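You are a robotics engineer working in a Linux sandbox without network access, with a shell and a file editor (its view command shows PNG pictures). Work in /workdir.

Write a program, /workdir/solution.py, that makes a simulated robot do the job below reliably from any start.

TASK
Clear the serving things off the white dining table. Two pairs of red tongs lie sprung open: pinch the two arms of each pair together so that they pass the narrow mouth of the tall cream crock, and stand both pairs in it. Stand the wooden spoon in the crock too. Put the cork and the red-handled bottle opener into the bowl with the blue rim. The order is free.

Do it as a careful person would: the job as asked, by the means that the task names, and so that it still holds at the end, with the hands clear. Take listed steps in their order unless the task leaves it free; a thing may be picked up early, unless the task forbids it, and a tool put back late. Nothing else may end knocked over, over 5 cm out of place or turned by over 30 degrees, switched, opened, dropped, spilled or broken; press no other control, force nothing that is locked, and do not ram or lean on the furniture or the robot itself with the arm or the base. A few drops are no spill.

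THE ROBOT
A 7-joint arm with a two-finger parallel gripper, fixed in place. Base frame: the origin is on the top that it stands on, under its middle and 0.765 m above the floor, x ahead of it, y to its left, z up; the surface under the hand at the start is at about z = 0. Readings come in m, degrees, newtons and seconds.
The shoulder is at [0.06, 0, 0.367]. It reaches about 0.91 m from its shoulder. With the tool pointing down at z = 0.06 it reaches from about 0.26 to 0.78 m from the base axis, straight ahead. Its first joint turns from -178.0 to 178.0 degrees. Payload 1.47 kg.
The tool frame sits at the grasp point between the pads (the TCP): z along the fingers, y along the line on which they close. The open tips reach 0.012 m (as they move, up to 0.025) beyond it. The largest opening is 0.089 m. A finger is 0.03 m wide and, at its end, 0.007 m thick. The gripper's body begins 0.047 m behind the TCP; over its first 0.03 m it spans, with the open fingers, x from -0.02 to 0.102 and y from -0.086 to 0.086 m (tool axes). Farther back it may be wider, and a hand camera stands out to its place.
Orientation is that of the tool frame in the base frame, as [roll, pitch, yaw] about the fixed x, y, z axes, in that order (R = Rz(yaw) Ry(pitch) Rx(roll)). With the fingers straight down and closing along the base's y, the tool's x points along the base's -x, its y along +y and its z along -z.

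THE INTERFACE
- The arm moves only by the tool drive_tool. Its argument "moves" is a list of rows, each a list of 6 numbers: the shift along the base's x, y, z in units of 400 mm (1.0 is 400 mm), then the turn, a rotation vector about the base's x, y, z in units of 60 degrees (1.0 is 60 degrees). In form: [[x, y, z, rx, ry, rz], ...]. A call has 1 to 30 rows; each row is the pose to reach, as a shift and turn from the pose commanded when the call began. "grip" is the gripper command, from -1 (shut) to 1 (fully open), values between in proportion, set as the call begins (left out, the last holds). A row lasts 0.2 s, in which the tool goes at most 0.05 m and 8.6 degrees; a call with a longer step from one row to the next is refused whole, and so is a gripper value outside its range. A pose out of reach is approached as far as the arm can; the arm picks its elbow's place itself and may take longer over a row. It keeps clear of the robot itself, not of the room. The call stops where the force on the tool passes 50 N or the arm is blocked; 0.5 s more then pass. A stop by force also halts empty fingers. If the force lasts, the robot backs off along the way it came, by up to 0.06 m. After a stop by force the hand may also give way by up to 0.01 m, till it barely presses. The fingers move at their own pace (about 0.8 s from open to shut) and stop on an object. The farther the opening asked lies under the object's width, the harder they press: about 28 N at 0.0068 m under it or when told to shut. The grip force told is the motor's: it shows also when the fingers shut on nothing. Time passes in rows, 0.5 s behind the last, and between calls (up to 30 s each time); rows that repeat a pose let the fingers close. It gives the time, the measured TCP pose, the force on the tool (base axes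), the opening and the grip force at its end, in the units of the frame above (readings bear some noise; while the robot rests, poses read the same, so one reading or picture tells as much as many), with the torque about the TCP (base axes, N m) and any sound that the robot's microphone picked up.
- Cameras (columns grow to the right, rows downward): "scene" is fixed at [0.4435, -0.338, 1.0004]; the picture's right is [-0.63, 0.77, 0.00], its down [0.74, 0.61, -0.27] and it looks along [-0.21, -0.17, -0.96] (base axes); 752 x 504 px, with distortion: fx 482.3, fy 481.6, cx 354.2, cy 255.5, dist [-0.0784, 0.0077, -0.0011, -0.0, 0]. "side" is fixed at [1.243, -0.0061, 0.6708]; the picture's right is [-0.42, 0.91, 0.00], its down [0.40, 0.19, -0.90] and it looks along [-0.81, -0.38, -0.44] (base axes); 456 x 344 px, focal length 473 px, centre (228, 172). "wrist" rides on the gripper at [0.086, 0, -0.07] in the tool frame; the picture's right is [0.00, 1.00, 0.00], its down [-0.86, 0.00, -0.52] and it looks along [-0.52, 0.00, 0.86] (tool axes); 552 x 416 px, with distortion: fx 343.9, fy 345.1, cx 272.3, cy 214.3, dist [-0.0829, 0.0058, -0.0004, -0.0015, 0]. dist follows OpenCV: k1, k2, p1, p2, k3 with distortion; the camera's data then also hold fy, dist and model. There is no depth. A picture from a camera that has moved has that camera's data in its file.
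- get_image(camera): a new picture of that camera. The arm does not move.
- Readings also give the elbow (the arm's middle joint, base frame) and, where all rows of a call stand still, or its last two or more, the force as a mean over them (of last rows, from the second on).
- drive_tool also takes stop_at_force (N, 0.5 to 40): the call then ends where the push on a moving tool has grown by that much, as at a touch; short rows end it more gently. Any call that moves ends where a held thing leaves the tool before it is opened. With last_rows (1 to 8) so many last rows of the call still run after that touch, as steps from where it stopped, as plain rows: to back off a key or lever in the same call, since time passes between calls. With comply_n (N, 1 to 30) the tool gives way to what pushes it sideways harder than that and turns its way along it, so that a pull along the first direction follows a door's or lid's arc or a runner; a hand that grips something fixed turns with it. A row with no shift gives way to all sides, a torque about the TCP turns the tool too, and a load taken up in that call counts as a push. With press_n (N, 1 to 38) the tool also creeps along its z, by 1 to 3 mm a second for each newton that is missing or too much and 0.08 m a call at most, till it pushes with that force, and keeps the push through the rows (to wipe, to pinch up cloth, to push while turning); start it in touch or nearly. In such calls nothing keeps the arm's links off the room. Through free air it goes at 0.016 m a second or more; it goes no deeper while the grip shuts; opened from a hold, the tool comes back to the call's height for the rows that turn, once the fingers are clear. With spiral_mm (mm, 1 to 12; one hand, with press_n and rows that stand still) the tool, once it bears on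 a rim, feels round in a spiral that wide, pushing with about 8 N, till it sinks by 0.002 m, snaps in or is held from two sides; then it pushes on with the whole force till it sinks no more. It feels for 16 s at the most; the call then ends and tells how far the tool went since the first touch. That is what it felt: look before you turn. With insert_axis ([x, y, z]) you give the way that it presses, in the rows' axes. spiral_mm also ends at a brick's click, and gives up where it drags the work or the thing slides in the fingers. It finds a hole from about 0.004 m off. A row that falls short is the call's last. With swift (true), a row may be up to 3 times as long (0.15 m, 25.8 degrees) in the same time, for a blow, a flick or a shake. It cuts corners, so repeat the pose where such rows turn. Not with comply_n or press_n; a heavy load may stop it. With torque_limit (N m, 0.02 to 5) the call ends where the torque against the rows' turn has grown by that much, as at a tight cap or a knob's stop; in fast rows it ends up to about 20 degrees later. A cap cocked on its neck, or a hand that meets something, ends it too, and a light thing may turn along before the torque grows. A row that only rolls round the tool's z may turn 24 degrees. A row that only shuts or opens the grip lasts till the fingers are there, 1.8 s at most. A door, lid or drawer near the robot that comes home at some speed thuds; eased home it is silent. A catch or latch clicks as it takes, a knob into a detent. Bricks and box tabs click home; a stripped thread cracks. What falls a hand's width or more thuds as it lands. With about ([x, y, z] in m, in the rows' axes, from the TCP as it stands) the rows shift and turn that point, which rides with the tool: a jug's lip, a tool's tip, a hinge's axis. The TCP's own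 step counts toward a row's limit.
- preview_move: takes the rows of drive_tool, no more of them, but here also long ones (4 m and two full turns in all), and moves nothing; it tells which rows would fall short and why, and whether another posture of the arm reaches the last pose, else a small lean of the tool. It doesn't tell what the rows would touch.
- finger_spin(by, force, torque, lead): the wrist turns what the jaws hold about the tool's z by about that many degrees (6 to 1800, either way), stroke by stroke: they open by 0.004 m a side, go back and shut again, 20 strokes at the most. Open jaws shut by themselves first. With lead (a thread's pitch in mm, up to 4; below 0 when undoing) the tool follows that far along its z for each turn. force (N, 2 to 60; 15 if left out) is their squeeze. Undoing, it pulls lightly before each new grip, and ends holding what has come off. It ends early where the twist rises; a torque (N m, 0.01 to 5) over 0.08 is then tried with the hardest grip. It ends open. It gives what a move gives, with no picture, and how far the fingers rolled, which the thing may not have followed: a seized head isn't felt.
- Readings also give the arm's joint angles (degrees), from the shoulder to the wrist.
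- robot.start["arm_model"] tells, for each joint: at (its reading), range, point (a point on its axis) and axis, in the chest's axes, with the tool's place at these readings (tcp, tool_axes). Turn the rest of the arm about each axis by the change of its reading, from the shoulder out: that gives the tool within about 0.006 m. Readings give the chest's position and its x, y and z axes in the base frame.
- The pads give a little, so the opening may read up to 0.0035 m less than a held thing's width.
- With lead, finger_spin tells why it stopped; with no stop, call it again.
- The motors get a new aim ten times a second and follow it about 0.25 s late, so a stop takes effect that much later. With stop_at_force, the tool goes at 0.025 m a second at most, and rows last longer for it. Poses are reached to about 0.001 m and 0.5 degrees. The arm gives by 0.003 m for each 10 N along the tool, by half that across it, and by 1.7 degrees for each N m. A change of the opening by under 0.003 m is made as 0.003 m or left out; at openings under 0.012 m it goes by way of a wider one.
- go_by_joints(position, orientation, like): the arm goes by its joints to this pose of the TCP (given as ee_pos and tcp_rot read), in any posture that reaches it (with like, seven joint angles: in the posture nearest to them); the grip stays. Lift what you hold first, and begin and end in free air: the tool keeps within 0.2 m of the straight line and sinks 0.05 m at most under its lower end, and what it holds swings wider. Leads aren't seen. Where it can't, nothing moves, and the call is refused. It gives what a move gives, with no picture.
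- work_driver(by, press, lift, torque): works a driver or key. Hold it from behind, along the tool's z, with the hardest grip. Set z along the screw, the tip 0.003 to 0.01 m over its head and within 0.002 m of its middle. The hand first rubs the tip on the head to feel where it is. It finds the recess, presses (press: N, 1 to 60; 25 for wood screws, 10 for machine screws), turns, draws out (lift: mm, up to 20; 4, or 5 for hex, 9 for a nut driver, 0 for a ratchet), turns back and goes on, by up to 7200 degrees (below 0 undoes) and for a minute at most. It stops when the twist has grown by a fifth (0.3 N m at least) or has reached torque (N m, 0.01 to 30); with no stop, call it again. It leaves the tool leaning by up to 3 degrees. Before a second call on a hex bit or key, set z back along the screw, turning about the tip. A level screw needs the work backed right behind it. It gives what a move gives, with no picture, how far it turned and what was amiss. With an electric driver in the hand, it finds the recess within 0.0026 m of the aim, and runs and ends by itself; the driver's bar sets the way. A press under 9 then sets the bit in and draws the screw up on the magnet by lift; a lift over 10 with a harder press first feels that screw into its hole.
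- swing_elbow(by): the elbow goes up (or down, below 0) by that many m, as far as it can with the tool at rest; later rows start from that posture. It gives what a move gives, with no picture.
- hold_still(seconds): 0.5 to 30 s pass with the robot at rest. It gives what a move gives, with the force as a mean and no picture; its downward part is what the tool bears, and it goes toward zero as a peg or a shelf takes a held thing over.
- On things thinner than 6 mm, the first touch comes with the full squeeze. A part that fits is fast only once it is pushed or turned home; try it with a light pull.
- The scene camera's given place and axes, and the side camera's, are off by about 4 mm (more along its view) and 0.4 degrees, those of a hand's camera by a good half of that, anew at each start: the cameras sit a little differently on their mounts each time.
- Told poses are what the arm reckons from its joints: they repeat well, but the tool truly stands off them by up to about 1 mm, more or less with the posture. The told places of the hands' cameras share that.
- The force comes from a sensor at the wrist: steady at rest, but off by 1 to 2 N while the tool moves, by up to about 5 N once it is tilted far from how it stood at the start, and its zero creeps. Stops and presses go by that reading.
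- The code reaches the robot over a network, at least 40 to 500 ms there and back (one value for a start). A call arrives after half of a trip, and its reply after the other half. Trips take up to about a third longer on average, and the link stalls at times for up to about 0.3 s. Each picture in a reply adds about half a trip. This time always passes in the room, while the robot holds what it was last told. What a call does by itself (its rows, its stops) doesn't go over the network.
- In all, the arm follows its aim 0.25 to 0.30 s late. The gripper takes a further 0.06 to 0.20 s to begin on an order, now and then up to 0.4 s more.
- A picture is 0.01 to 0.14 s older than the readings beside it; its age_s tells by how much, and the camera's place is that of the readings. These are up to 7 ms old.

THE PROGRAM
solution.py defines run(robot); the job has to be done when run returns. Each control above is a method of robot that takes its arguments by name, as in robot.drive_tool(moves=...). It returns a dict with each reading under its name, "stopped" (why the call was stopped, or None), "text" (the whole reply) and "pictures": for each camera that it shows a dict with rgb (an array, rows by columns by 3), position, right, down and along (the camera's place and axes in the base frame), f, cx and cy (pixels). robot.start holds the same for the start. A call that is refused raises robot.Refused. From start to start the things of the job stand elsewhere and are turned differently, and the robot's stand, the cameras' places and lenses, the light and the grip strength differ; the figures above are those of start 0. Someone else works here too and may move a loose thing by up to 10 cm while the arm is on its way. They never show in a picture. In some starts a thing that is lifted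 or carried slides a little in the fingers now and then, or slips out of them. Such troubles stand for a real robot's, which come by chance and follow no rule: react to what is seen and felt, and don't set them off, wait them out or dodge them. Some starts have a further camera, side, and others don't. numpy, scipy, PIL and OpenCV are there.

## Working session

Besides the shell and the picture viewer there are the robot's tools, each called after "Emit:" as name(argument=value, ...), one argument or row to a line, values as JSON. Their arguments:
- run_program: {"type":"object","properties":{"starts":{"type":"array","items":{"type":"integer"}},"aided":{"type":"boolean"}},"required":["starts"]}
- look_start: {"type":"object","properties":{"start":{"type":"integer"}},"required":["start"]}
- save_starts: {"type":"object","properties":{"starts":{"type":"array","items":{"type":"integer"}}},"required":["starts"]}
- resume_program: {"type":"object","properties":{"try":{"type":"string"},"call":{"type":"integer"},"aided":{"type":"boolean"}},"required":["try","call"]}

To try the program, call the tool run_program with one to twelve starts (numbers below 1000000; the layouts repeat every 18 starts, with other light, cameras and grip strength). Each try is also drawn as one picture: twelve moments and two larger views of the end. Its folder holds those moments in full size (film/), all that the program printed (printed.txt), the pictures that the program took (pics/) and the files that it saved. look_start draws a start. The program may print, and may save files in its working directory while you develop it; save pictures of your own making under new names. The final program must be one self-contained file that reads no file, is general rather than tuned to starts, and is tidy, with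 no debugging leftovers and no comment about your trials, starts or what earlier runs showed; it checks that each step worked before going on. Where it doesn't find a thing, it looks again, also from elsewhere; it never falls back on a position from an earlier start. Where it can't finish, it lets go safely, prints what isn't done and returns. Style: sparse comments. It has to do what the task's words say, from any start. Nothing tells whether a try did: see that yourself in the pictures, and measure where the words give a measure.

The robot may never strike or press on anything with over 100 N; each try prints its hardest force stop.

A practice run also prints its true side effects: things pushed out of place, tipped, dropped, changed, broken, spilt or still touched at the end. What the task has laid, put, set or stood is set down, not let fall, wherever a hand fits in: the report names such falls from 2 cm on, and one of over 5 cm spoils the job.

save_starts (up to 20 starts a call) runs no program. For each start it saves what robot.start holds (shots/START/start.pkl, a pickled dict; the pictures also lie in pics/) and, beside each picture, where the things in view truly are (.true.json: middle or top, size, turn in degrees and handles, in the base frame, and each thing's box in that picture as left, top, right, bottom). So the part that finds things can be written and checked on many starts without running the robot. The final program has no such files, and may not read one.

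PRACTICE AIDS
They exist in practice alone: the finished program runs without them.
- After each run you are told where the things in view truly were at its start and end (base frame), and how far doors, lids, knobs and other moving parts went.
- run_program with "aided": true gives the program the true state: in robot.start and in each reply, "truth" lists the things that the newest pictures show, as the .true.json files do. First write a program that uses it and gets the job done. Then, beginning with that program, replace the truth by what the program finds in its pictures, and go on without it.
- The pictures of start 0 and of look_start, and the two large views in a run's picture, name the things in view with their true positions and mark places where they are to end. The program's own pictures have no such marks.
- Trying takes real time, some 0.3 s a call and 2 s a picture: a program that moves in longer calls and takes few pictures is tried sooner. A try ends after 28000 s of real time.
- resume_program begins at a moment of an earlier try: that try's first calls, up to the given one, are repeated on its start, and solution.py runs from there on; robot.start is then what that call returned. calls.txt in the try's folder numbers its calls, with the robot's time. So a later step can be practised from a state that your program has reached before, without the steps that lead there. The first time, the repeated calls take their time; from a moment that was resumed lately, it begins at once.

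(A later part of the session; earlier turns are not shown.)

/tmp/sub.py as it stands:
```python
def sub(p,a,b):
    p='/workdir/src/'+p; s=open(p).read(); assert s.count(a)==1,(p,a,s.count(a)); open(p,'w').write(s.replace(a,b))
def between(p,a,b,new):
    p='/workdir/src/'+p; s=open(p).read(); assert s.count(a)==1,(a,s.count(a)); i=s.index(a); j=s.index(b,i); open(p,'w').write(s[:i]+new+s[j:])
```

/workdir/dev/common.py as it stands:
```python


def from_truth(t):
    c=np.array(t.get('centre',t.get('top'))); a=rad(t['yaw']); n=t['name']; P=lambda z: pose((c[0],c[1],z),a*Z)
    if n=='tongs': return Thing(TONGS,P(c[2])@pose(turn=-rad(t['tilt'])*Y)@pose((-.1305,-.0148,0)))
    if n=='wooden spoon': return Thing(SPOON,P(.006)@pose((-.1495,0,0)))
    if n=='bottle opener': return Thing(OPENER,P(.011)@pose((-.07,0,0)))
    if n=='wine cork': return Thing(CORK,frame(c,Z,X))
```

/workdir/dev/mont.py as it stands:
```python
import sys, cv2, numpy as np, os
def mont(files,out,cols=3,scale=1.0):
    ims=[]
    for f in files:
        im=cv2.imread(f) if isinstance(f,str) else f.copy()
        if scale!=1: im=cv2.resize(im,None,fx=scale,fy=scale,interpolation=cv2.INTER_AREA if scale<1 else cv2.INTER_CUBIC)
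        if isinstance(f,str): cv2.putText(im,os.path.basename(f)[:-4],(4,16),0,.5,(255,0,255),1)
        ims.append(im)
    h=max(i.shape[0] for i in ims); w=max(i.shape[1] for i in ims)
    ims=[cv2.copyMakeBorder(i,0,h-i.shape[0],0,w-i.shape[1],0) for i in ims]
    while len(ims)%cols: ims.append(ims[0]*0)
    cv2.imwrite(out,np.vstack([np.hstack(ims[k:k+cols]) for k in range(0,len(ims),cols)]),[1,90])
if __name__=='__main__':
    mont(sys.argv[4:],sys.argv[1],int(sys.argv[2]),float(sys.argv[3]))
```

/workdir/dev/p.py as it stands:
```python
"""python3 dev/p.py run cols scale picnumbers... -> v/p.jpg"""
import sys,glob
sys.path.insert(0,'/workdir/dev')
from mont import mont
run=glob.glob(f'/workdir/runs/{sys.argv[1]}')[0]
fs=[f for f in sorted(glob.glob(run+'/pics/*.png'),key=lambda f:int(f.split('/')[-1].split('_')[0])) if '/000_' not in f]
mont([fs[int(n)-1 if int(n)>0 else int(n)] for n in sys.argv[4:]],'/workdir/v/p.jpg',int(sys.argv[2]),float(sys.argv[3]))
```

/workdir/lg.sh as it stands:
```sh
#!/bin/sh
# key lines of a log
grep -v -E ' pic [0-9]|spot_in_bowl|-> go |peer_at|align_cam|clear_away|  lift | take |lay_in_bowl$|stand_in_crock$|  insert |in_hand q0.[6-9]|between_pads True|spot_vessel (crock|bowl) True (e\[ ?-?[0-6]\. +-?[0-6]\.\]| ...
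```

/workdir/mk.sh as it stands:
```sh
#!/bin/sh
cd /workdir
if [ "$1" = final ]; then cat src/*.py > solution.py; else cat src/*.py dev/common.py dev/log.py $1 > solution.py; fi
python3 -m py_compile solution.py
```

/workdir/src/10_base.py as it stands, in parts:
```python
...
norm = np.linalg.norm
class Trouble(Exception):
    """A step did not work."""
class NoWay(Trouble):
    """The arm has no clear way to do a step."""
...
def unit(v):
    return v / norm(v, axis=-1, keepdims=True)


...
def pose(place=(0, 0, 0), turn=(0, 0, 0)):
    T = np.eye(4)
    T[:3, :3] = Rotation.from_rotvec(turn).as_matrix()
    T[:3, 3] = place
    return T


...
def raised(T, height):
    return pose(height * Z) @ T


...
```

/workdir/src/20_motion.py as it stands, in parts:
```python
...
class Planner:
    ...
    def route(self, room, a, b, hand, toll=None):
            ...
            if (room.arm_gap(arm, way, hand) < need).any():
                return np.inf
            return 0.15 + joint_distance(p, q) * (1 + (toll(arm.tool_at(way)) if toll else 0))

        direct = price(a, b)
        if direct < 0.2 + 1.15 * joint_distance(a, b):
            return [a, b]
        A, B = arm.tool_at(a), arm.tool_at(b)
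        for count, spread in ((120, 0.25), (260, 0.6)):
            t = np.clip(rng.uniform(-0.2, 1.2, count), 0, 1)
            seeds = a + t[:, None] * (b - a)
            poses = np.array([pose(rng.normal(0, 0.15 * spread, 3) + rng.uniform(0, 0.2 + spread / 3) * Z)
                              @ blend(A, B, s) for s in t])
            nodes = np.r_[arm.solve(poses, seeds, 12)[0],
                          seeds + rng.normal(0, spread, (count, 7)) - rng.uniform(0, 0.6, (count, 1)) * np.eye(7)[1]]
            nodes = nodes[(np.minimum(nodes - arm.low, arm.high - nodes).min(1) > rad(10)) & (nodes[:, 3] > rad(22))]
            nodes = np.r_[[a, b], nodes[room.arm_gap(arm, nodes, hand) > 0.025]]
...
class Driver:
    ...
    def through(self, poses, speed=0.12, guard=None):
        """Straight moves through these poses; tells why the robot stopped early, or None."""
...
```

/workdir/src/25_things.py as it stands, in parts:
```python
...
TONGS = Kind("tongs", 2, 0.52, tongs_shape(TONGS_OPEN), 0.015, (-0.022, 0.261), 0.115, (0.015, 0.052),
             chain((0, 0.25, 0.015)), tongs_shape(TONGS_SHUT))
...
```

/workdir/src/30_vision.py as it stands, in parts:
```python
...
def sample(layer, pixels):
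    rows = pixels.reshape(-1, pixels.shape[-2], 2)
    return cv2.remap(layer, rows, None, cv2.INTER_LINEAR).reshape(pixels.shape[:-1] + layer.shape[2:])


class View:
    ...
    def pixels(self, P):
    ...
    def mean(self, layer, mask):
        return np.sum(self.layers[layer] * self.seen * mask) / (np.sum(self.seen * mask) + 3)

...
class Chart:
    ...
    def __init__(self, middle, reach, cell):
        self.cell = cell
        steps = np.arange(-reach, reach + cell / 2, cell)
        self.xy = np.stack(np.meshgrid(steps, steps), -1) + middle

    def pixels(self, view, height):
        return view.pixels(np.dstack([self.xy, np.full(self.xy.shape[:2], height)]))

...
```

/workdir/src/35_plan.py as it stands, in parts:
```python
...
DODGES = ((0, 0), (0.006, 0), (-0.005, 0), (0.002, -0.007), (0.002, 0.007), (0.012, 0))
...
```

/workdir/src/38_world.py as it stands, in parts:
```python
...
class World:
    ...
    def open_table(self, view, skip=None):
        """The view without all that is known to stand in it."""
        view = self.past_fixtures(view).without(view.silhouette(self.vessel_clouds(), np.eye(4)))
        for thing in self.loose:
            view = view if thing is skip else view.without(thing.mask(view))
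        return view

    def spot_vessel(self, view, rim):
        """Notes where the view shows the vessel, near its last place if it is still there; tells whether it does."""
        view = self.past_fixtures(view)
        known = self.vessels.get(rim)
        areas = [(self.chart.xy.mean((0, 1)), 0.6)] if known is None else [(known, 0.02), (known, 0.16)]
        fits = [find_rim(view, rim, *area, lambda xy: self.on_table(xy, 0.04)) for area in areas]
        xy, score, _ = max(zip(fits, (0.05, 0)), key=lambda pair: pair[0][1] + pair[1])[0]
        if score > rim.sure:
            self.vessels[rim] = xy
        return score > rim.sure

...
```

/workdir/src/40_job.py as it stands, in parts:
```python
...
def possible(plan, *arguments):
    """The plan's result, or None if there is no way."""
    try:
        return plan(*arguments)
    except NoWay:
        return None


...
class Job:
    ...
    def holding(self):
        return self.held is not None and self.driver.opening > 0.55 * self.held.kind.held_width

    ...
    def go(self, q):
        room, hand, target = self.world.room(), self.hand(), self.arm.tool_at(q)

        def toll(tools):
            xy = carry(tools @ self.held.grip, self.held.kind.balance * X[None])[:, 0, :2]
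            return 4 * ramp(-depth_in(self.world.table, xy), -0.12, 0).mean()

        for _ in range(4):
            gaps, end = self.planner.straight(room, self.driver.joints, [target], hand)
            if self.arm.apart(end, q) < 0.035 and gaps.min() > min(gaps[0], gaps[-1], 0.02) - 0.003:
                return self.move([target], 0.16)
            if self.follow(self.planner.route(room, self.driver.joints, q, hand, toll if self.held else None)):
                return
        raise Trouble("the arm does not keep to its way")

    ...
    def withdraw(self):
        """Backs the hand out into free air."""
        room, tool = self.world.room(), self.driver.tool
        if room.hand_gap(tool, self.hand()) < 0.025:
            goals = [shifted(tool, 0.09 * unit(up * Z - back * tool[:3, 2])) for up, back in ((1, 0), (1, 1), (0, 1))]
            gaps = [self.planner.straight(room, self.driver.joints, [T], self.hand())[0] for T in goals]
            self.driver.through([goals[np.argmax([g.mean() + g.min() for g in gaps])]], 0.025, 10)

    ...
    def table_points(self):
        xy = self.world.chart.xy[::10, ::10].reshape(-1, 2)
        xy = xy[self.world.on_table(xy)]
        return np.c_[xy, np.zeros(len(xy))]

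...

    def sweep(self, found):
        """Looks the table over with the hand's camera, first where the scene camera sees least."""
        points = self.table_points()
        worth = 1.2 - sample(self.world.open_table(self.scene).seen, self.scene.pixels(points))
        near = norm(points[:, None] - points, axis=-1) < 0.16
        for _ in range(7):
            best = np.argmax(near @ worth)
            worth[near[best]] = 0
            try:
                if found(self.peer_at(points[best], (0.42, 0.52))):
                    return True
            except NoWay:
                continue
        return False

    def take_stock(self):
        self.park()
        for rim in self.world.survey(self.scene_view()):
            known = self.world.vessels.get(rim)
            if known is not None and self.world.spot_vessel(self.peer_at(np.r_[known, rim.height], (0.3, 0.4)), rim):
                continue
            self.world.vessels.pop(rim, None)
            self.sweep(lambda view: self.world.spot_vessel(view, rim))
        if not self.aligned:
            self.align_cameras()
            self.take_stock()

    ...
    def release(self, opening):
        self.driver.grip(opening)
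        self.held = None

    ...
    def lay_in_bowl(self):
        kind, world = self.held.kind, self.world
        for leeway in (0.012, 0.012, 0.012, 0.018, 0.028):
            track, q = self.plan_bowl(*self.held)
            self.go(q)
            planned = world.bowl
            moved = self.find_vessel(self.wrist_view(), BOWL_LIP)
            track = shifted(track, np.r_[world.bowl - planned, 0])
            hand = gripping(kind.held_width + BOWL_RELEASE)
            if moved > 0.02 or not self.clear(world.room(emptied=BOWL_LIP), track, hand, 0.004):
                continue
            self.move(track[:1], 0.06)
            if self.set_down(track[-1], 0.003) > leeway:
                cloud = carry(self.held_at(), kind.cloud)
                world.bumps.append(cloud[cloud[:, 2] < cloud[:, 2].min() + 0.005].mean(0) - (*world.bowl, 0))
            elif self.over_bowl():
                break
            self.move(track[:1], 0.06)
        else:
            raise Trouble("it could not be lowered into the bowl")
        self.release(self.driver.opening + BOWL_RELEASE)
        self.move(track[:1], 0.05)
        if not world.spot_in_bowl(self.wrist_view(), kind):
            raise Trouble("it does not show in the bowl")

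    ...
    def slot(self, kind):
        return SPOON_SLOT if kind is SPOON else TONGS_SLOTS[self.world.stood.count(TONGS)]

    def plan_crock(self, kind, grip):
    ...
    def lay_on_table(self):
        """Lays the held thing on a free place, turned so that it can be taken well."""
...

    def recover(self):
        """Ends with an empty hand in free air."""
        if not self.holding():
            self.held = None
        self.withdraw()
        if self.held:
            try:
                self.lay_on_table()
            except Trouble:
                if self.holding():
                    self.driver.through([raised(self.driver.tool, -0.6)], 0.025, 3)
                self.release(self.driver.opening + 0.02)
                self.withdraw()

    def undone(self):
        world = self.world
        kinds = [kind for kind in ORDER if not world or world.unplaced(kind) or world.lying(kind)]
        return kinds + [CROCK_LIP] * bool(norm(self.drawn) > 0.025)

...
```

```bash
cd /workdir && cat > /tmp/e.py <<'E'
exec(open('/tmp/sub.py').read())
sub('20_motion.py',"((120, 0.25), (260, 0.6))","((120, 0.25), (260, 0.6), (400, 0.35), (500, 0.8))")
between('40_job.py','''    def sweep(self, found):''','''    def take_stock''','''    def sweep(self, found):
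        """Looks over the table on this side of the bouquet, first where the scene camera sees least."""
        world, points = self.world, self.table_points()
        points = points[(points[:, :2] - world.bouquet) @ unit(world.chart.middle - world.bouquet) > -0.03]
        worth = 1.2 - sample(world.open_table(self.scene).seen, self.scene.pixels(points))
        near = norm(points[:, None] - points, axis=-1) < 0.16
        for _ in range(7):
            best = np.argmax(near @ worth)
            worth[near[best]] = 0
            view = possible(self.peer_at, points[best], (0.42, 0.52))
            if view and found(view):
                return True
        return False

''')
sub('30_vision.py',"        self.cell = cell\n","        self.middle, self.cell = middle, cell\n")
sub('38_world.py',"self.chart.xy.mean((0, 1))","self.chart.middle")
sub('40_job.py','raise Trouble("the arm does not keep to its way")','raise NoWay("the arm does not keep to its way")')
sub('40_job.py','''        kind, world = self.held.kind, self.world
        for dodge in DODGES:
            track, q = self.plan_crock(*self.held)
''','''        kind, world = self.held.kind, self.world
        for dodge in DODGES:
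            # How deep the thing sits in the fingers is known only roughly; the way down is felt.
            grip = self.held.grip
            track, q = possible(self.plan_crock, kind, grip) or self.plan_crock(kind, grip @ pose(0.014 * X))
''')
between('40_job.py','''    def recover(self):''','''    def undone''','''    def recover(self):
        """Ends with an empty hand in free air."""
        for tries_left in (3, 2, 1, 0):
            self.held = self.held if self.holding() else None
            self.withdraw()
            if not self.held:
                return
            if tries_left:
                with contextlib.suppress(Trouble, self.robot.Refused):
                    self.lay_on_table()
        self.driver.through([raised(self.driver.tool, -0.6)], 0.025, 3)
        self.release(self.driver.opening + 0.02)
        self.withdraw()

''')
E
python3 /tmp/e.py && ./mk.sh && echo ok
```

```text
ok
```

```bash
cd /workdir && cat > /tmp/e.py <<'E'
exec(open('/tmp/sub.py').read())
sub('40_job.py',"TONGS_SLOTS[self.world.stood.count(TONGS)]","TONGS_SLOTS[TONGS in self.world.stood]")
E
python3 /tmp/e.py && ./mk.sh && echo ok
```

```text
ok
```

Emit:
run_program(
  starts=[51,75,69,74,78,57,29,31,32,34,22,45],
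  aided=true,
)

```text
start 51: the program ran to its end; ended at 406 s after 185 calls; force stops 0; side effects: none; picture: runs/024_start51/film.png
truly, at the start (base frame, m): wine cork middle [0.489, -0.571, 0.022], turned -121.0 degrees; breakfast bowl middle [0.148, -0.742, 0.033], turned 135.0 degrees; bottle opener middle [-0.007, -0.53, 0.012], turned 135.0 degrees; wooden spoon middle [0.148, -0.544, 0.008], turned -135.0 degrees; crock top [0.339, -0.535, 0.005], turned 109.0 degrees; tongs middle [0.375, -0.311, 0.013], turned -135.0 degrees; tongs middle [0.198, -0.309, 0.015], turned 47.0 degrees; tied bouquet middle [-0.042, -0.297, 0.214], turned 135.0 degrees; glass vase middle [-0.042, -0.297, 0.118], turned 135.0 degrees; utensil crock middle [0.339, -0.535, 0.101], turned 109.0 degrees
truly, at the end (base frame, m): wine cork middle [0.133, -0.714, 0.031], turned 81.0 degrees; breakfast bowl middle [0.148, -0.742, 0.033], turned 135.0 degrees; bottle opener middle [0.14, -0.766, 0.05], turned -125.0 degrees; wooden spoon middle [0.352, -0.558, 0.154], turned 108.0 degrees; crock top [0.338, -0.533, 0.005], turned 107.0 degrees; tongs middle [0.319, -0.539, 0.14], turned 96.0 degrees; tongs middle [0.321, -0.517, 0.141], turned -68.0 degrees; tied bouquet middle [-0.042, -0.297, 0.214], turned 135.0 degrees; glass vase middle [-0.042, -0.297, 0.118], turned 135.0 degrees
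truly, parts that move: remote power button slides from 0 (shut) to 2 (open) mm: -0 at the start, -0 to -0 on the way, -0 at the end; remote channel button slides from 0 (shut) to 2 (open) mm: -0 at the start, -0 to -0 on the way, -0 at the end
All done.

start 75: the program ran to its end; ended at 367 s after 164 calls; force stops 0; side effects: none; picture: runs/024_start75/film.png
truly, at the start (base frame, m): wine cork middle [0.64, 0.013, 0.022], turned -147.0 degrees; breakfast bowl middle [0.68, -0.42, 0.033], turned 180.0 degrees; bottle opener middle [0.42, -0.38, 0.012], turned 180.0 degrees; wooden spoon middle [0.54, -0.28, 0.008], turned -90.0 degrees; tongs middle [0.535, 0.045, 0.013], turned -90.0 degrees; tongs middle [0.415, -0.015, 0.015], turned -90.0 degrees; tied bouquet middle [0.23, -0.24, 0.214], turned 180.0 degrees; utensil crock middle [0.706, -0.103, 0.101], turned -95.0 degrees; glass vase middle [0.23, -0.24, 0.118], turned 180.0 degrees; television remote middle [0.76, 0.07, 0.009], turned -115.0 degrees; remote channel button middle [0.778, 0.061, 0.022], slid to -0.0 (shut 0.0, open 0.002)
truly, at the end (base frame, m): wine cork middle [0.697, -0.41, 0.029], turned 154.0 degrees; breakfast bowl middle [0.68, -0.42, 0.033], turned 180.0 degrees; bottle opener middle [0.678, -0.447, 0.05], turned -74.0 degrees; wooden spoon middle [0.733, -0.101, 0.152], turned -164.0 degrees; tongs middle [0.687, -0.11, 0.14], turned 64.0 degrees; tongs middle [0.715, -0.118, 0.14], turned 166.0 degrees; tied bouquet middle [0.23, -0.24, 0.214], turned 180.0 degrees; glass vase middle [0.23, -0.24, 0.118], turned 180.0 degrees
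truly, parts that move: remote channel button slides from 0 (shut) to 2 (open) mm: -0 at the start, -0 to -0 on the way, -0 at the end; remote power button slides from 0 (shut) to 2 (open) mm: -0 at the start, -0 to -0 on the way, -0 at the end
All done.

start 69: the program ran to its end; ended at 522 s after 240 calls; force stops 0; side effects: none; picture: runs/024_start69/film.png
truly, at the start (base frame, m): wine cork middle [0.489, -0.571, 0.022], turned -121.0 degrees; breakfast bowl middle [0.148, -0.742, 0.033], turned 135.0 degrees; bottle opener middle [-0.007, -0.53, 0.012], turned 135.0 degrees; wooden spoon middle [0.148, -0.544, 0.008], turned -135.0 degrees; crock top [0.339, -0.535, 0.005], turned 109.0 degrees; tongs middle [0.375, -0.311, 0.013], turned -135.0 degrees; tongs middle [0.198, -0.309, 0.015], turned 47.0 degrees; tied bouquet middle [-0.042, -0.297, 0.214], turned 135.0 degrees; glass vase middle [-0.042, -0.297, 0.118], turned 135.0 degrees; utensil crock middle [0.339, -0.535, 0.101], turned 109.0 degrees
truly, at the end (base frame, m): wine cork middle [0.131, -0.712, 0.031], turned 79.0 degrees; breakfast bowl middle [0.149, -0.74, 0.033], turned 132.0 degrees; bottle opener middle [0.134, -0.759, 0.05], turned -139.0 degrees; wooden spoon middle [0.354, -0.554, 0.153], turned 134.0 degrees; tongs middle [0.326, -0.542, 0.14], turned 100.0 degrees; tongs middle [0.325, -0.518, 0.14], turned 8.0 degrees; tied bouquet middle [-0.042, -0.297, 0.214], turned 135.0 degrees
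truly, parts that move: remote channel button slides from 0 (shut) to 2 (open) mm: -0 at the start, -0 to -0 on the way, -0 at the end; remote power button slides from 0 (shut) to 2 (open) mm: -0 at the start, -0 to -0 on the way, -0 at the end
bottle opener: the arm cannot get there
All done.

start 74: the program ran to its end; ended at 543 s after 247 calls; force stops 0; side effects: none; picture: runs/024_start74/film.png
truly, at the start (base frame, m): wine cork middle [0.462, -0.721, 0.022], turned 51.0 degrees; breakfast bowl middle [0.219, -0.813, 0.033], turned 135.0 degrees; bottle opener middle [0.064, -0.601, 0.012], turned 135.0 degrees; wooden spoon middle [0.219, -0.615, 0.008], turned -135.0 degrees; crock top [0.402, -0.581, 0.005], turned 55.0 degrees; tongs middle [0.446, -0.381, 0.013], turned -135.0 degrees; tongs middle [0.318, -0.339, 0.015], turned -135.0 degrees; tied bouquet middle [0.028, -0.368, 0.214], turned 135.0 degrees; glass vase middle [0.028, -0.368, 0.118], turned 135.0 degrees; utensil crock middle [0.402, -0.581, 0.101], turned 55.0 degrees
truly, at the end (base frame, m): wine cork middle [0.226, -0.791, 0.029], turned -62.0 degrees; breakfast bowl middle [0.218, -0.811, 0.033], turned 131.0 degrees; bottle opener middle [0.238, -0.814, 0.054], turned -176.0 degrees; wooden spoon middle [0.409, -0.614, 0.153], turned 97.0 degrees; crock top [0.403, -0.589, 0.005], turned 54.0 degrees; tongs middle [0.39, -0.573, 0.14], turned -3.0 degrees; tongs middle [0.39, -0.595, 0.141], turned 100.0 degrees; tied bouquet middle [0.028, -0.368, 0.214], turned 135.0 degrees; glass vase middle [0.028, -0.368, 0.118], turned 135.0 degrees
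truly, parts that move: remote channel button slides from 0 (shut) to 2 (open) mm: -0 at the start, -0 to -0 on the way, -0 at the end; remote power button slides from 0 (shut) to 2 (open) mm: -0 at the start, -0 to -0 on the way, -0 at the end
All done.

start 78: the program ran to its end; ended at 597 s after 241 calls; force stops 0; side effects: none; picture: runs/024_start78/film.png
truly, at the start (base frame, m): wine cork middle [0.445, -0.711, 0.022], turned 71.0 degrees; breakfast bowl middle [0.184, -0.778, 0.033], turned 135.0 degrees; bottle opener middle [0.028, -0.566, 0.012], turned 135.0 degrees; wooden spoon middle [0.184, -0.58, 0.008], turned -135.0 degrees; crock top [0.354, -0.636, 0.005], turned 135.0 degrees; tongs middle [0.434, -0.514, 0.015], turned 135.0 degrees; tongs middle [0.283, -0.304, 0.015], turned -135.0 degrees; tied bouquet middle [-0.007, -0.332, 0.214], turned 135.0 degrees
truly, at the end (base frame, m): wine cork middle [0.162, -0.772, 0.031], turned 60.0 degrees; breakfast bowl middle [0.184, -0.778, 0.033], turned 135.0 degrees; bottle opener middle [0.179, -0.804, 0.05], turned -108.0 degrees; wooden spoon middle [0.376, -0.662, 0.152], turned 169.0 degrees; crock top [0.365, -0.64, 0.005], turned 132.0 degrees; tongs middle [0.357, -0.622, 0.142], turned 162.0 degrees; tongs middle [0.351, -0.649, 0.14], turned 102.0 degrees; tied bouquet middle [-0.007, -0.332, 0.214], turned 135.0 degrees
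truly, parts that move: remote channel button slides from 0 (shut) to 2 (open) mm: -0 at the start, -0 to -0 on the way, -0 at the end; remote power button slides from 0 (shut) to 2 (open) mm: -0 at the start, -0 to -0 on the way, -0 at the end
All done.

start 57: the program ran to its end; ended at 338 s after 167 calls; force stops 0; side effects: none; picture: runs/024_start57/film.png
truly, at the start (base frame, m): wine cork middle [0.64, 0.013, 0.022], turned -147.0 degrees; breakfast bowl middle [0.68, -0.42, 0.033], turned 180.0 degrees; bottle opener middle [0.42, -0.38, 0.012], turned 180.0 degrees; wooden spoon middle [0.54, -0.28, 0.008], turned -90.0 degrees; tongs middle [0.535, 0.045, 0.013], turned -90.0 degrees; tongs middle [0.415, -0.015, 0.015], turned -90.0 degrees; tied bouquet middle [0.23, -0.24, 0.214], turned 180.0 degrees; glass vase middle [0.23, -0.24, 0.118], turned 180.0 degrees
truly, at the end (base frame, m): wine cork middle [0.693, -0.393, 0.025], turned -140.0 degrees; breakfast bowl middle [0.683, -0.42, 0.033], turned -178.0 degrees; bottle opener middle [0.675, -0.449, 0.051], turned -87.0 degrees; wooden spoon middle [0.725, -0.099, 0.149], turned -118.0 degrees; tongs middle [0.685, -0.109, 0.14], turned 65.0 degrees; tongs middle [0.704, -0.118, 0.14], turned 165.0 degrees
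truly, parts that move: remote channel button slides from 0 (shut) to 2 (open) mm: -0 at the start, -0 to -0 on the way, -0 at the end; remote power button slides from 0 (shut) to 2 (open) mm: -0 at the start, -0 to -0 on the way, -0 at the end
All done.

start 29: the program ran to its end; ended at 502 s after 209 calls; force stops 0; side effects: none; picture: runs/024_start29/film.png
truly, at the start (base frame, m): wine cork middle [0.211, -0.446, 0.022], turned 55.0 degrees; breakfast bowl middle [0.184, -0.778, 0.033], turned 135.0 degrees; bottle opener middle [0.028, -0.566, 0.012], turned 135.0 degrees; wooden spoon middle [0.184, -0.58, 0.008], turned -135.0 degrees; crock top [0.479, -0.605, 0.005], turned -83.0 degrees; tongs middle [0.41, -0.346, 0.013], turned -135.0 degrees; tongs middle [0.283, -0.304, 0.015], turned -135.0 degrees; tied bouquet middle [-0.007, -0.332, 0.214], turned 135.0 degrees; glass vase middle [-0.007, -0.332, 0.118], turned 135.0 degrees; utensil crock middle [0.479, -0.605, 0.101], turned -83.0 degrees; television remote middle [0.587, -0.488, 0.009], turned -160.0 degrees; remote channel button middle [0.594, -0.507, 0.022], slid to -0.0 (shut 0.0, open 0.002)
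truly, at the end (base frame, m): wine cork middle [0.16, -0.764, 0.03], turned 177.0 degrees; breakfast bowl middle [0.181, -0.776, 0.033], turned 136.0 degrees; bottle opener middle [0.174, -0.8, 0.05], turned -105.0 degrees; wooden spoon middle [0.506, -0.601, 0.153], turned -46.0 degrees; crock top [0.479, -0.605, 0.005], turned -83.0 degrees; tongs middle [0.488, -0.588, 0.141], turned -104.0 degrees; tongs middle [0.466, -0.62, 0.14], turned 98.0 degrees; tied bouquet middle [-0.007, -0.332, 0.214], turned 135.0 degrees
truly, parts that move: remote channel button slides from 0 (shut) to 2 (open) mm: -0 at the start, -0 to -0 on the way, -0 at the end; remote power button slides from 0 (shut) to 2 (open) mm: -0 at the start, -0 to -0 on the way, -0 at the end
tongs: it could not be lowered into the crock
All done.

start 31: the program ran to its end; ended at 311 s after 142 calls; force stops 0; side effects: none; picture: runs/024_start31/film.png
truly, at the start (base frame, m): wine cork middle [0.399, -0.542, 0.022], turned 76.0 degrees; breakfast bowl middle [0.184, -0.778, 0.033], turned 135.0 degrees; bottle opener middle [0.028, -0.566, 0.012], turned 135.0 degrees; wooden spoon middle [0.184, -0.58, 0.008], turned -135.0 degrees; tongs middle [0.41, -0.346, 0.013], turned -135.0 degrees; tongs middle [0.283, -0.304, 0.015], turned -135.0 degrees; utensil crock middle [0.437, -0.648, 0.101], turned -53.0 degrees; tied bouquet middle [-0.007, -0.332, 0.214], turned 135.0 degrees; remote channel button middle [0.594, -0.507, 0.022], slid to -0.0 (shut 0.0, open 0.002); television remote middle [0.587, -0.488, 0.009], turned -160.0 degrees; remote power button middle [0.607, -0.544, 0.022], slid to -0.0 (shut 0.0, open 0.002)
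truly, at the end (base frame, m): wine cork middle [0.161, -0.763, 0.029], turned 145.0 degrees; breakfast bowl middle [0.18, -0.775, 0.033], turned 136.0 degrees; bottle opener middle [0.17, -0.799, 0.05], turned -118.0 degrees; wooden spoon middle [0.462, -0.654, 0.15], turned -116.0 degrees; tongs middle [0.42, -0.63, 0.141], turned -63.0 degrees; tongs middle [0.419, -0.649, 0.14], turned 95.0 degrees
truly, parts that move: remote channel button slides from 0 (shut) to 2 (open) mm: -0 at the start, -0 to -0 on the way, -0 at the end; remote power button slides from 0 (shut) to 2 (open) mm: -0 at the start, -0 to -0 on the way, -0 at the end
All done.

start 32: the program ran to its end; ended at 310 s after 145 calls; force stops 0; side effects: none; picture: runs/024_start32/film.png
truly, at the start (base frame, m): wine cork middle [0.31, -0.482, 0.022], turned -130.0 degrees; breakfast bowl middle [0.148, -0.742, 0.033], turned 135.0 degrees; bottle opener middle [-0.007, -0.53, 0.012], turned 135.0 degrees; wooden spoon middle [0.149, -0.544, 0.008], turned -135.0 degrees; crock top [0.435, -0.545, 0.005], turned 10.0 degrees; tongs middle [0.375, -0.311, 0.013], turned -135.0 degrees; tongs middle [0.247, -0.268, 0.015], turned -135.0 degrees; tied bouquet middle [-0.042, -0.297, 0.214], turned 135.0 degrees; glass vase middle [-0.042, -0.297, 0.118], turned 135.0 degrees
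truly, at the end (base frame, m): wine cork middle [0.134, -0.724, 0.033], turned -133.0 degrees; breakfast bowl middle [0.148, -0.742, 0.033], turned 135.0 degrees; bottle opener middle [0.127, -0.763, 0.051], turned -134.0 degrees; wooden spoon middle [0.45, -0.557, 0.149], turned -169.0 degrees; crock top [0.435, -0.545, 0.005], turned 10.0 degrees; tongs middle [0.417, -0.533, 0.141], turned -47.0 degrees; tongs middle [0.419, -0.552, 0.14], turned 106.0 degrees; tied bouquet middle [-0.042, -0.297, 0.214], turned 135.0 degrees
truly, parts that move: remote channel button slides from 0 (shut) to 2 (open) mm: -0 at the start, -0 to -0 on the way, -0 at the end; remote power button slides from 0 (shut) to 2 (open) mm: -0 at the start, -0 to -0 on the way, -0 at the end
All done.

start 34: the program ran to its end; ended at 315 s after 146 calls; force stops 0; side effects: none; picture: runs/024_start34/film.png
truly, at the start (base frame, m): wine cork middle [0.412, -0.477, 0.022], turned 91.0 degrees; breakfast bowl middle [0.184, -0.778, 0.033], turned 135.0 degrees; bottle opener middle [0.028, -0.566, 0.012], turned 135.0 degrees; wooden spoon middle [0.184, -0.58, 0.008], turned -135.0 degrees; crock top [0.46, -0.6, 0.005], turned -32.0 degrees; tongs middle [0.41, -0.346, 0.013], turned -135.0 degrees; tongs middle [0.283, -0.304, 0.015], turned -135.0 degrees; utensil crock middle [0.46, -0.6, 0.101], turned -32.0 degrees; tied bouquet middle [-0.007, -0.332, 0.214], turned 135.0 degrees; remote channel button middle [0.594, -0.507, 0.022], slid to -0.0 (shut 0.0, open 0.002); television remote middle [0.587, -0.488, 0.009], turned -160.0 degrees
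truly, at the end (base frame, m): wine cork middle [0.164, -0.765, 0.029], turned 120.0 degrees; breakfast bowl middle [0.182, -0.776, 0.033], turned 135.0 degrees; bottle opener middle [0.17, -0.799, 0.05], turned -118.0 degrees; wooden spoon middle [0.473, -0.618, 0.152], turned 118.0 degrees; tongs middle [0.44, -0.591, 0.14], turned 30.0 degrees; tongs middle [0.45, -0.614, 0.141], turned 123.0 degrees; tied bouquet middle [-0.007, -0.332, 0.214], turned 135.0 degrees; glass vase middle [-0.007, -0.332, 0.118], turned 135.0 degrees
truly, parts that move: remote channel button slides from 0 (shut) to 2 (open) mm: -0 at the start, -0 to -0 on the way, -0 at the end; remote power button slides from 0 (shut) to 2 (open) mm: -0 at the start, -0 to -0 on the way, -0 at the end
All done.

start 22: the program ran to its end; ended at 324 s after 155 calls; force stops 0; side effects: none; picture: runs/024_start22/film.png
truly, at the start (base frame, m): wine cork middle [0.424, -0.455, 0.022], turned -82.0 degrees; breakfast bowl middle [0.184, -0.778, 0.033], turned 135.0 degrees; bottle opener middle [0.028, -0.566, 0.012], turned 135.0 degrees; wooden spoon middle [0.184, -0.58, 0.008], turned -135.0 degrees; crock top [0.419, -0.61, 0.005], turned -6.0 degrees; tongs middle [0.41, -0.346, 0.013], turned -135.0 degrees; tongs middle [0.283, -0.304, 0.015], turned -135.0 degrees; tied bouquet middle [-0.007, -0.332, 0.214], turned 135.0 degrees; glass vase middle [-0.007, -0.332, 0.118], turned 135.0 degrees; utensil crock middle [0.419, -0.61, 0.101], turned -6.0 degrees
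truly, at the end (base frame, m): wine cork middle [0.161, -0.77, 0.029], turned -152.0 degrees; breakfast bowl middle [0.183, -0.777, 0.033], turned 135.0 degrees; bottle opener middle [0.171, -0.797, 0.05], turned -121.0 degrees; wooden spoon middle [0.429, -0.629, 0.15], turned 58.0 degrees; crock top [0.419, -0.609, 0.005], turned -7.0 degrees; tongs middle [0.405, -0.593, 0.148], turned -154.0 degrees; tongs middle [0.411, -0.62, 0.141], turned 129.0 degrees; tied bouquet middle [-0.007, -0.332, 0.214], turned 135.0 degrees
truly, parts that move: remote channel button slides from 0 (shut) to 2 (open) mm: -0 at the start, -0 to -0 on the way, -0 at the end; remote power button slides from 0 (shut) to 2 (open) mm: -0 at the start, -0 to -0 on the way, -0 at the end
All done.

start 45: the program ran to its end; ended at 326 s after 150 calls; force stops 0; side effects: none; picture: runs/024_start45/film.png
truly, at the start (base frame, m): wine cork middle [0.404, -0.442, 0.022], turned 60.0 degrees; breakfast bowl middle [0.184, -0.778, 0.033], turned 135.0 degrees; bottle opener middle [0.028, -0.566, 0.012], turned 135.0 degrees; wooden spoon middle [0.184, -0.58, 0.008], turned -135.0 degrees; crock top [0.537, -0.638, 0.005], turned 25.0 degrees; tongs middle [0.41, -0.346, 0.013], turned -135.0 degrees; tongs middle [0.283, -0.304, 0.015], turned -135.0 degrees
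truly, at the end (base frame, m): wine cork middle [0.204, -0.788, 0.029], turned -17.0 degrees; breakfast bowl middle [0.185, -0.778, 0.033], turned 135.0 degrees; bottle opener middle [0.176, -0.801, 0.05], turned -105.0 degrees; wooden spoon middle [0.558, -0.654, 0.153], turned -168.0 degrees; crock top [0.538, -0.638, 0.005], turned 27.0 degrees; tongs middle [0.515, -0.628, 0.141], turned -10.0 degrees; tongs middle [0.52, -0.653, 0.141], turned 91.0 degrees
truly, parts that move: remote power button slides from 0 (shut) to 2 (open) mm: -0 at the start, -0 to -0 on the way, -0 at the end; remote channel button slides from 0 (shut) to 2 (open) mm: -0 at the start, -0 to -0 on the way, -0 at the end
All done.
```

```bash
cd /workdir && for s in 69 29 22; do echo == $s; ./lg.sh 024_start$s; done
```

```text
== 69
 58.5 c26 between_pads False e(22,-68,-1d)
 117.6 c47 lay_on_table
 137.2 c50 -> set_down -0.0021 F[ 0.1 -0.6 1.1] 
 192.2 c73 REFUSED go_by_joints it found no way there; nothing moved
 194.3 c75 REFUSED go_by_joints it found no way there; nothing moved
 208.9 c82 -> set_down -0.0025 F[-0.4 0.3 0.3] 
 263.2 c110 -> set_down -0.0011 F[-0.9 0.1 0.3] 
 298.9 c132 REFUSED go_by_joints it found no way there; nothing moved
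 326.1 c143 inside_crock True
 326.1 c143 -> insert True clr -0.0034 
 362.4 c163 -> swing [-128. -54. 47. 138. 80. 50. -57.] off[ 4. 4. -1. 0. -4. -5. 1.] dev0.025 
 363.8 c164 -> swing [-151. -70. 58. 141. 102. 51. -60.] off[ 3. 4. 0. -0. -2. -5. -1.] dev0.026 
 387.8 c173 find_rim crock [ 0.0036 -0.0041] 0.21 vis0.28
 387.8 c173 inside_crock True
 387.8 c173 -> insert True clr 0.0070 
 394.5 c176 -> swing [-152. -61. 65. 129. 86. 49. -44.] off[ 2. 4. 1. 0. -3. -5. 0.] dev0.023 
 396.3 c177 -> swing [-151. -48. 32. 127. 43. 69. -49.] off[ 6. 2. -3. 1. -4. -3. 3.] dev0.026 
 412.3 c185 -> refind tongs@[ 0.2035 -0.3245 0.015 ] yaw46.7 el0.0 e(5,6,-0d) 
 422.0 c191 lay_on_table
 433.0 c194 -> set_down -0.0033 F[-0.8 0. 0.1] 
 473.0 c218 REFUSED go_by_joints it found no way there; nothing moved
 510.7 c234 inside_crock True
 510.7 c234 -> insert True clr 0.0028 
== 29
 79.6 c32 -> set_down -0.0028 F[ 0.3 0.5 -0.1] 
 136.6 c58 -> set_down -0.0028 F[ 0.7 0.7 -0.4] 
 161.1 c71 -> refind woode@[ 0.185 -0.5818 0.006 ] yaw-134.9 el0.0 e(12,9,0d) 
 199.5 c88 inside_crock True
 199.5 c88 -> insert True clr 0.0105 
 259.4 c113 -> insert False clr 0.2297 
 276.3 c121 -> insert False clr 0.2290 
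 300.7 c130 -> insert False clr 0.2292 
 302.8 c132 in_hand q0.53
 310.4 c135 in_hand q0.59
 318.1 c138 -> insert False clr 0.2291 
 342.5 c147 -> insert False clr 0.2294 
 366.6 c156 -> insert False clr 0.2293 
 366.6 c156 !! stand_in_crock Trouble it could not be lowered into the crock
 371.2 c157 lay_on_table
 376.2 c158 !! go Trouble it slipped out of the fingers
 376.2 c158 !! lay_on_table Trouble it slipped out of the fingers
 430.2 c179 inside_crock True
 430.2 c179 -> insert True clr 0.0064 
 450.1 c186 -> refind tongs@[ 0.4721 -0.2744 0.015 ] yaw-150.3 el0.0 e(48,-8,0d) 
 491.1 c205 inside_crock True
 491.1 c205 -> insert True clr 0.0106 
 501.1 c209 -> spot_vessel crock True e[ 7. -3.] 
== 22
 5.2 c4 -> spot_vessel bowl True e[-5. -9.] 
 73.2 c31 -> set_down -0.0029 F[ 0. -0.2 -0.8] 
 73.2 c32 find_rim bowl [0.0011 0.0021] 0.44 vis0.66
 125.8 c57 -> set_down -0.0032 F[-0.1 -0.3 -0.1] 
 188.1 c90 inside_crock True
 188.1 c90 -> insert True clr -0.0081 
 208.3 c100 -> refind tongs@[ 0.1871 -0.2488 0.015 ] yaw-119.0 el0.0 e(-1,-8,0d) 
 216.3 c106 -> refind tongs@[ 0.1847 -0.2475 0.015 ] yaw-118.5 el0.0 e(-4,-7,0d) 
 256.4 c125 find_rim crock [0.0026 0.0008] 0.26 vis0.30
 256.4 c125 inside_crock True
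 256.4 c125 -> insert True clr 0.0134 
 313.7 c151 inside_crock True
 313.7 c151 -> insert True clr 0.0097 
 323.5 c155 -> spot_vessel crock True e[6. 8.] 
```

```bash
cd /workdir && sed -n '/ c9[5-9] /,/ c161 /p' runs/024_start29/log.txt | cut -c1-190 | grep -v spot_in_bowl | head -110
```

```text
 211.6 c95  pic 24 scene
 211.6 c95   -> spot_vessel crock True e[ 6. -4.] 
 211.6 c95   -> spot_vessel bowl True e[ 1. -3.] 
 211.6 c95  -> survey lost [] stood ['wooden spoon'] laid ['bottle opener', 'cork'] clutter 213 | ton e(2,-5,-1d) | ton e(0,-3,-0d) cpu3
 211.6 c95  clear_away tongs 0
 211.6 c95   take tongs@[ 0.412  -0.3295  0.015 ] yaw-135.6 el0.0 True . .
 219.1 c96    -> go [-22.  33.  -2. 112. -31.  49. -45.] off[-1.  0.  2. -0. -1.  1.  1.] 
 219.1 c97    drive_tool grip   p [ 0.4779 -0.2651  0.0996] w 0.052 F [0.2, 0.2, -0.6]
 220.9 c98    pic 25 wrist
 220.9 c98    -> refind tongs@[ 0.4152 -0.323   0.015 ] yaw-135.0 el0.0 e(5,2,-0d) 
 226.0 c101   pic 26 wrist
 226.0 c101   between_pads True e(5,2,-0d)
 226.0 c101   lift tongs@[ 0.4152 -0.323   0.015 ] yaw-135.0 el0.0 .
 226.0 c102    drive_tool grip   p [ 0.4811 -0.2581  0.0308] w 0.0155 F [0.6, 0.0, -0.1]
 230.8 c104    pic 27 wrist
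 230.8 c104     in_hand q0.83
 230.8 c104    -> find_grip st[ 0.0202 -0.0015  0.0237] ax[-0.908 -0.004  0.419] 
 230.8 c104  stand_in_crock
 236.7 c105   -> go [-76.  -6.   5. 127. -54.  -4.  52.] off[ 3.  0. -3. -0. -2.  1.  2.] 
 236.7 c106   pic 28 wrist
 236.7 c106    in_hand q0.76
 236.7 c106   -> find_grip st[ 0.0206 -0.0012  0.0277] ax[-0.922 -0.008  0.386] 
 236.7 c106   -> spot_vessel crock True e[ 4. -3.] 
 236.7 c106   insert -1.2242 .
 244.0 c109    pic 29 wrist
 244.0 c109     in_hand q0.73
 244.0 c109    -> find_grip st[0.017  0.0016 0.0285] ax[-0.945 -0.006  0.328] 
 249.9 c111    drive_tool  stopped in row 12: the force on the tool  p [ 0.4677 -0.5787  0.3395] w 0.0165 F [0.5, 0.7, 0.7]
 259.4 c113   -> insert False clr 0.2297 
 261.6 c114   -> go [-60.   6.  22. 108. -88.  27.  97.] off[ 6. -0. -6.  0.  0. -1. -0.] 
 261.6 c115   pic 30 wrist
 261.6 c115    in_hand q0.70
 261.6 c115   -> find_grip st[0.016  0.0018 0.0296] ax[-0.946 -0.008  0.324] 
 261.6 c115   -> spot_vessel crock True e[ 4. -2.] 
 261.6 c115   insert -1.2242 .
 268.8 c118    pic 31 wrist
 268.8 c118     in_hand q0.71
 268.8 c118    -> find_grip st[0.0166 0.0017 0.0292] ax[-0.955 -0.001  0.296] 
 268.8 c119    drive_tool  stopped in row 11: the force on the tool  p [ 0.4729 -0.5903  0.4502] w 0.0165 F [1.2, 0.5, -0.2]
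 276.3 c121   -> insert False clr 0.2290 
 278.4 c122   -> go [-57.   6.  20. 108. -93.  27. 102.] off[ 5. -0. -5.  0.  0. -1.  0.] 
 278.4 c123   pic 32 wrist
 278.4 c123    in_hand q0.71
 278.4 c123   -> find_grip st[0.0159 0.0014 0.0295] ax[-0.952 -0.002  0.307] 
 278.4 c123   -> spot_vessel crock True e[ 4. -2.] 
 278.4 c123   insert -1.2242 .
 285.8 c126    pic 33 wrist
 285.8 c126     in_hand q0.70
 285.8 c126    -> find_grip st[0.0163 0.0017 0.0292] ax[-0.956 -0.005  0.294] 
 291.2 c128    drive_tool  stopped in row 12: the force on the tool  p [ 0.4664 -0.5731  0.3385] w 0.0165 F [0.9, 0.8, 0.4]
 300.7 c130   -> insert False clr 0.2292 
 302.8 c131   -> go [-59.   6.  21. 108. -93.  27. 102.] off[ 7. -0. -8. -0.  0. -1.  0.] 
 302.8 c132   pic 34 wrist
 302.8 c132    in_hand q0.53
 302.8 c132   -> find_grip st[ 0.0129 -0.0016  0.0311] ax[-0.979  0.042  0.199] 
 302.8 c132   -> spot_vessel crock True e[ 4. -3.] 
 302.8 c132   insert -1.2242 .
 310.4 c135    pic 35 wrist
 310.4 c135     in_hand q0.59
 310.4 c135    -> find_grip st[ 0.0105 -0.0022  0.0332] ax[-0.967  0.047  0.25 ] 
 310.4 c136    drive_tool  stopped in row 12: the force on the tool  p [ 0.4683 -0.5838  0.4544] w 0.0175 F [1.3, 1.2, 0.0]
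 318.1 c138   -> insert False clr 0.2291 
 320.3 c139   -> go [-81.   9.  50. 108. -97.  40. 108.] off[ 35.  -3. -38.  -0.   4.  -5.   0.] 
 320.3 c140   pic 36 wrist
 320.3 c140    in_hand q0.63
 320.3 c140   -> find_grip st[ 0.0065 -0.0019  0.0348] ax[-0.927  0.061  0.37 ] 
 320.3 c140   -> spot_vessel crock True e[ 4. -2.] 
 320.3 c140   insert -1.2242 .
 327.5 c143    pic 37 wrist
 327.5 c143     in_hand q0.63
 327.5 c143    -> find_grip st[ 0.007  -0.0007  0.0351] ax[-0.93   0.066  0.361] 
 333.0 c145    drive_tool  stopped in row 12: the force on the tool  p [ 0.4755 -0.5699  0.3485] w 0.0168 F [1.3, 0.8, -0.1]
 342.5 c147   -> insert False clr 0.2294 
 344.3 c148   -> go [-57.   6.  22. 107. -80.  31.  96.] off[ 12.  -0. -13.   0.   1.  -2.  -0.] 
 344.3 c149   pic 38 wrist
 344.3 c149    in_hand q0.66
 344.3 c149   -> find_grip st[ 0.0049 -0.0013  0.0375] ax[-0.925  0.048  0.376] 
 344.3 c149   -> spot_vessel crock True e[ 4. -2.] 
 344.3 c149   insert -1.2242 .
 351.7 c152    pic 39 wrist
 351.7 c152     in_hand q0.64
 351.7 c152    -> find_grip st[ 0.0045 -0.0011  0.0375] ax[-0.927  0.048  0.372] 
 357.1 c154    drive_tool  stopped in row 12: the force on the tool  p [ 0.4725 -0.5808  0.3499] w 0.0165 F [1.2, 0.5, 0.1]
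 366.6 c156   -> insert False clr 0.2293 
 366.6 c156   !! stand_in_crock Trouble it could not be lowered into the crock
 366.6 c156  !! clear_away Trouble it could not be lowered into the crock
 366.6 c156 recover
 366.6 c156  withdraw
 371.2 c157  lay_on_table
 371.2 c158    drive_tool  stopped in row 18: the held thing left t  p [ 0.418  -0.3478  0.1959] w 0.0 F [-0.3, 0.0, 0.0]
 376.2 c158    !! go Trouble it slipped out of the fingers
 376.2 c158   !! lay_on_table Trouble it slipped out of the fingers
 376.2 c158  withdraw
 379.8 c159 -> go [-20. -35.   0. 125.   0.  90. -53.] off[11. -1. -7.  0. -4.  0.  5.] 
 379.8 c160 pic 40 scene
 379.8 c160  -> spot_vessel crock True e[ 6. -4.] 
 379.8 c160  -> spot_vessel bowl True e[ 1. -3.] 
 379.8 c160 -> survey lost [] stood ['wooden spoon'] laid ['bottle opener', 'cork'] clutter 212 | ton e(43,-14,1d) | ton e(0,-3,-0d) cpu4
 379.8 c160 clear_away tongs 1
 379.8 c160  take tongs@[ 0.2839 -0.2857  0.015 ] yaw-135.3 el0.0 True . .
 387.6 c161   -> go [-18.  16.  -9. 142. -38.  38. -38.] off[ 5.  0. -4.  0.  2. -1. -1.] 
```

```bash
cd /workdir && python3 dev/p.py 024_start29 3 0.9 26 27 28 29 35 39; python3 - <<'E'
import json
for l in open('/workdir/runs/024_start29/held.txt'):
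    d=json.loads(l); import numpy as np
    at=np.array(d['at']); t=d['t']; tool=np.array(d['tool'])
    if t['name']=='tongs': print(d['pic'], 'est mid',(at@[.13,0,0,1])[:3].round(3),'ax',at[:3,0].round(2),'true',t['centre'],t['size'],t.get('tilt'),t['foot_top_z'],'tip z est',(at@[.261,0,0,1])[2].round(3))
E
```

```text
27 est mid [ 0.404 -0.337  0.078] ax [-0.71 -0.7   0.02] true [0.401, -0.337, 0.081] [0.269, 0.045, 0.03] 2 [0.062, 0.1] tip z est 0.081
28 est mid [ 0.329 -0.545  0.362] ax [-0.04  0.1  -0.99] true [0.331, -0.553, 0.36] [0.269, 0.045, 0.03] 88 [0.223, 0.496] tip z est 0.231
29 est mid [ 0.479 -0.6    0.36 ] ax [-0.06  0.12 -0.99] true [0.482, -0.613, 0.358] [0.269, 0.045, 0.03] 88 [0.222, 0.495] tip z est 0.23
30 est mid [ 0.561 -0.461  0.364] ax [-0.03  0.06 -1.  ] true [0.562, -0.474, 0.364] [0.269, 0.045, 0.03] 92 [0.228, 0.501] tip z est 0.233
31 est mid [ 0.481 -0.609  0.365] ax [-0.04  0.08 -1.  ] true [0.485, -0.625, 0.366] [0.269, 0.045, 0.03] 92 [0.229, 0.502] tip z est 0.235
32 est mid [ 0.562 -0.461  0.365] ax [-0.02  0.05 -1.  ] true [0.565, -0.475, 0.366] [0.269, 0.045, 0.03] 93 [0.229, 0.503] tip z est 0.234
33 est mid [ 0.479 -0.6    0.366] ax [-0.03  0.07 -1.  ] true [0.482, -0.616, 0.366] [0.269, 0.045, 0.03] 93 [0.23, 0.503] tip z est 0.235
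34 est mid [ 0.55  -0.454  0.361] ax [-0.11  0.13 -0.99] true [0.558, -0.474, 0.361] [0.269, 0.045, 0.03] 91 [0.225, 0.497] tip z est 0.232
35 est mid [ 0.477 -0.619  0.363] ax [-0.02  0.01 -1.  ] true [0.48, -0.632, 0.366] [0.269, 0.045, 0.03] 96 [0.229, 0.503] tip z est 0.232
36 est mid [ 0.564 -0.478  0.366] ax [-0.   -0.06 -1.  ] true [0.563, -0.474, 0.368] [0.269, 0.045, 0.03] 93 [0.231, 0.505] tip z est 0.235
37 est mid [ 0.486 -0.604  0.366] ax [-0.04  0.07 -1.  ] true [0.485, -0.602, 0.368] [0.269, 0.045, 0.03] 86 [0.232, 0.505] tip z est 0.235
38 est mid [ 0.563 -0.464  0.363] ax [-0.01  0.05 -1.  ] true [0.562, -0.46, 0.366] [0.269, 0.045, 0.03] 87 [0.229, 0.502] tip z est 0.232
39 est mid [ 0.484 -0.617  0.365] ax [-0.03  0.06 -1.  ] true [0.483, -0.614, 0.367] [0.269, 0.045, 0.03] 86 [0.23, 0.504] tip z est 0.234
43 est mid [ 0.274 -0.295  0.079] ax [-0.71 -0.7  -0.01] true [0.272, -0.293, 0.083] [0.269, 0.045, 0.03] 0 [0.068, 0.099] tip z est 0.078
44 est mid [ 0.33  -0.547  0.364] ax [-0.03  0.06 -1.  ] true [0.329, -0.543, 0.366] [0.269, 0.045, 0.03] 86 [0.229, 0.503] tip z est 0.233
45 est mid [ 0.48  -0.608  0.366] ax [-0.03  0.06 -1.  ] true [0.479, -0.604, 0.367] [0.269, 0.045, 0.03] 86 [0.23, 0.504] tip z est 0.236
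50 est mid [ 0.455 -0.284  0.077] ax [-0.87 -0.5   0.03] true [0.453, -0.284, 0.074] [0.269, 0.045, 0.03] 179 [0.057, 0.09] tip z est 0.082
51 est mid [ 0.568 -0.464  0.362] ax [ 0.01 -0.01 -1.  ] true [0.569, -0.468, 0.363] [0.269, 0.045, 0.03] 87 [0.227, 0.5] tip z est 0.231
52 est mid [ 0.48  -0.598  0.366] ax [-0.03  0.08 -1.  ] true [0.481, -0.606, 0.365] [0.269, 0.045, 0.03] 91 [0.229, 0.502] tip z est 0.236
```

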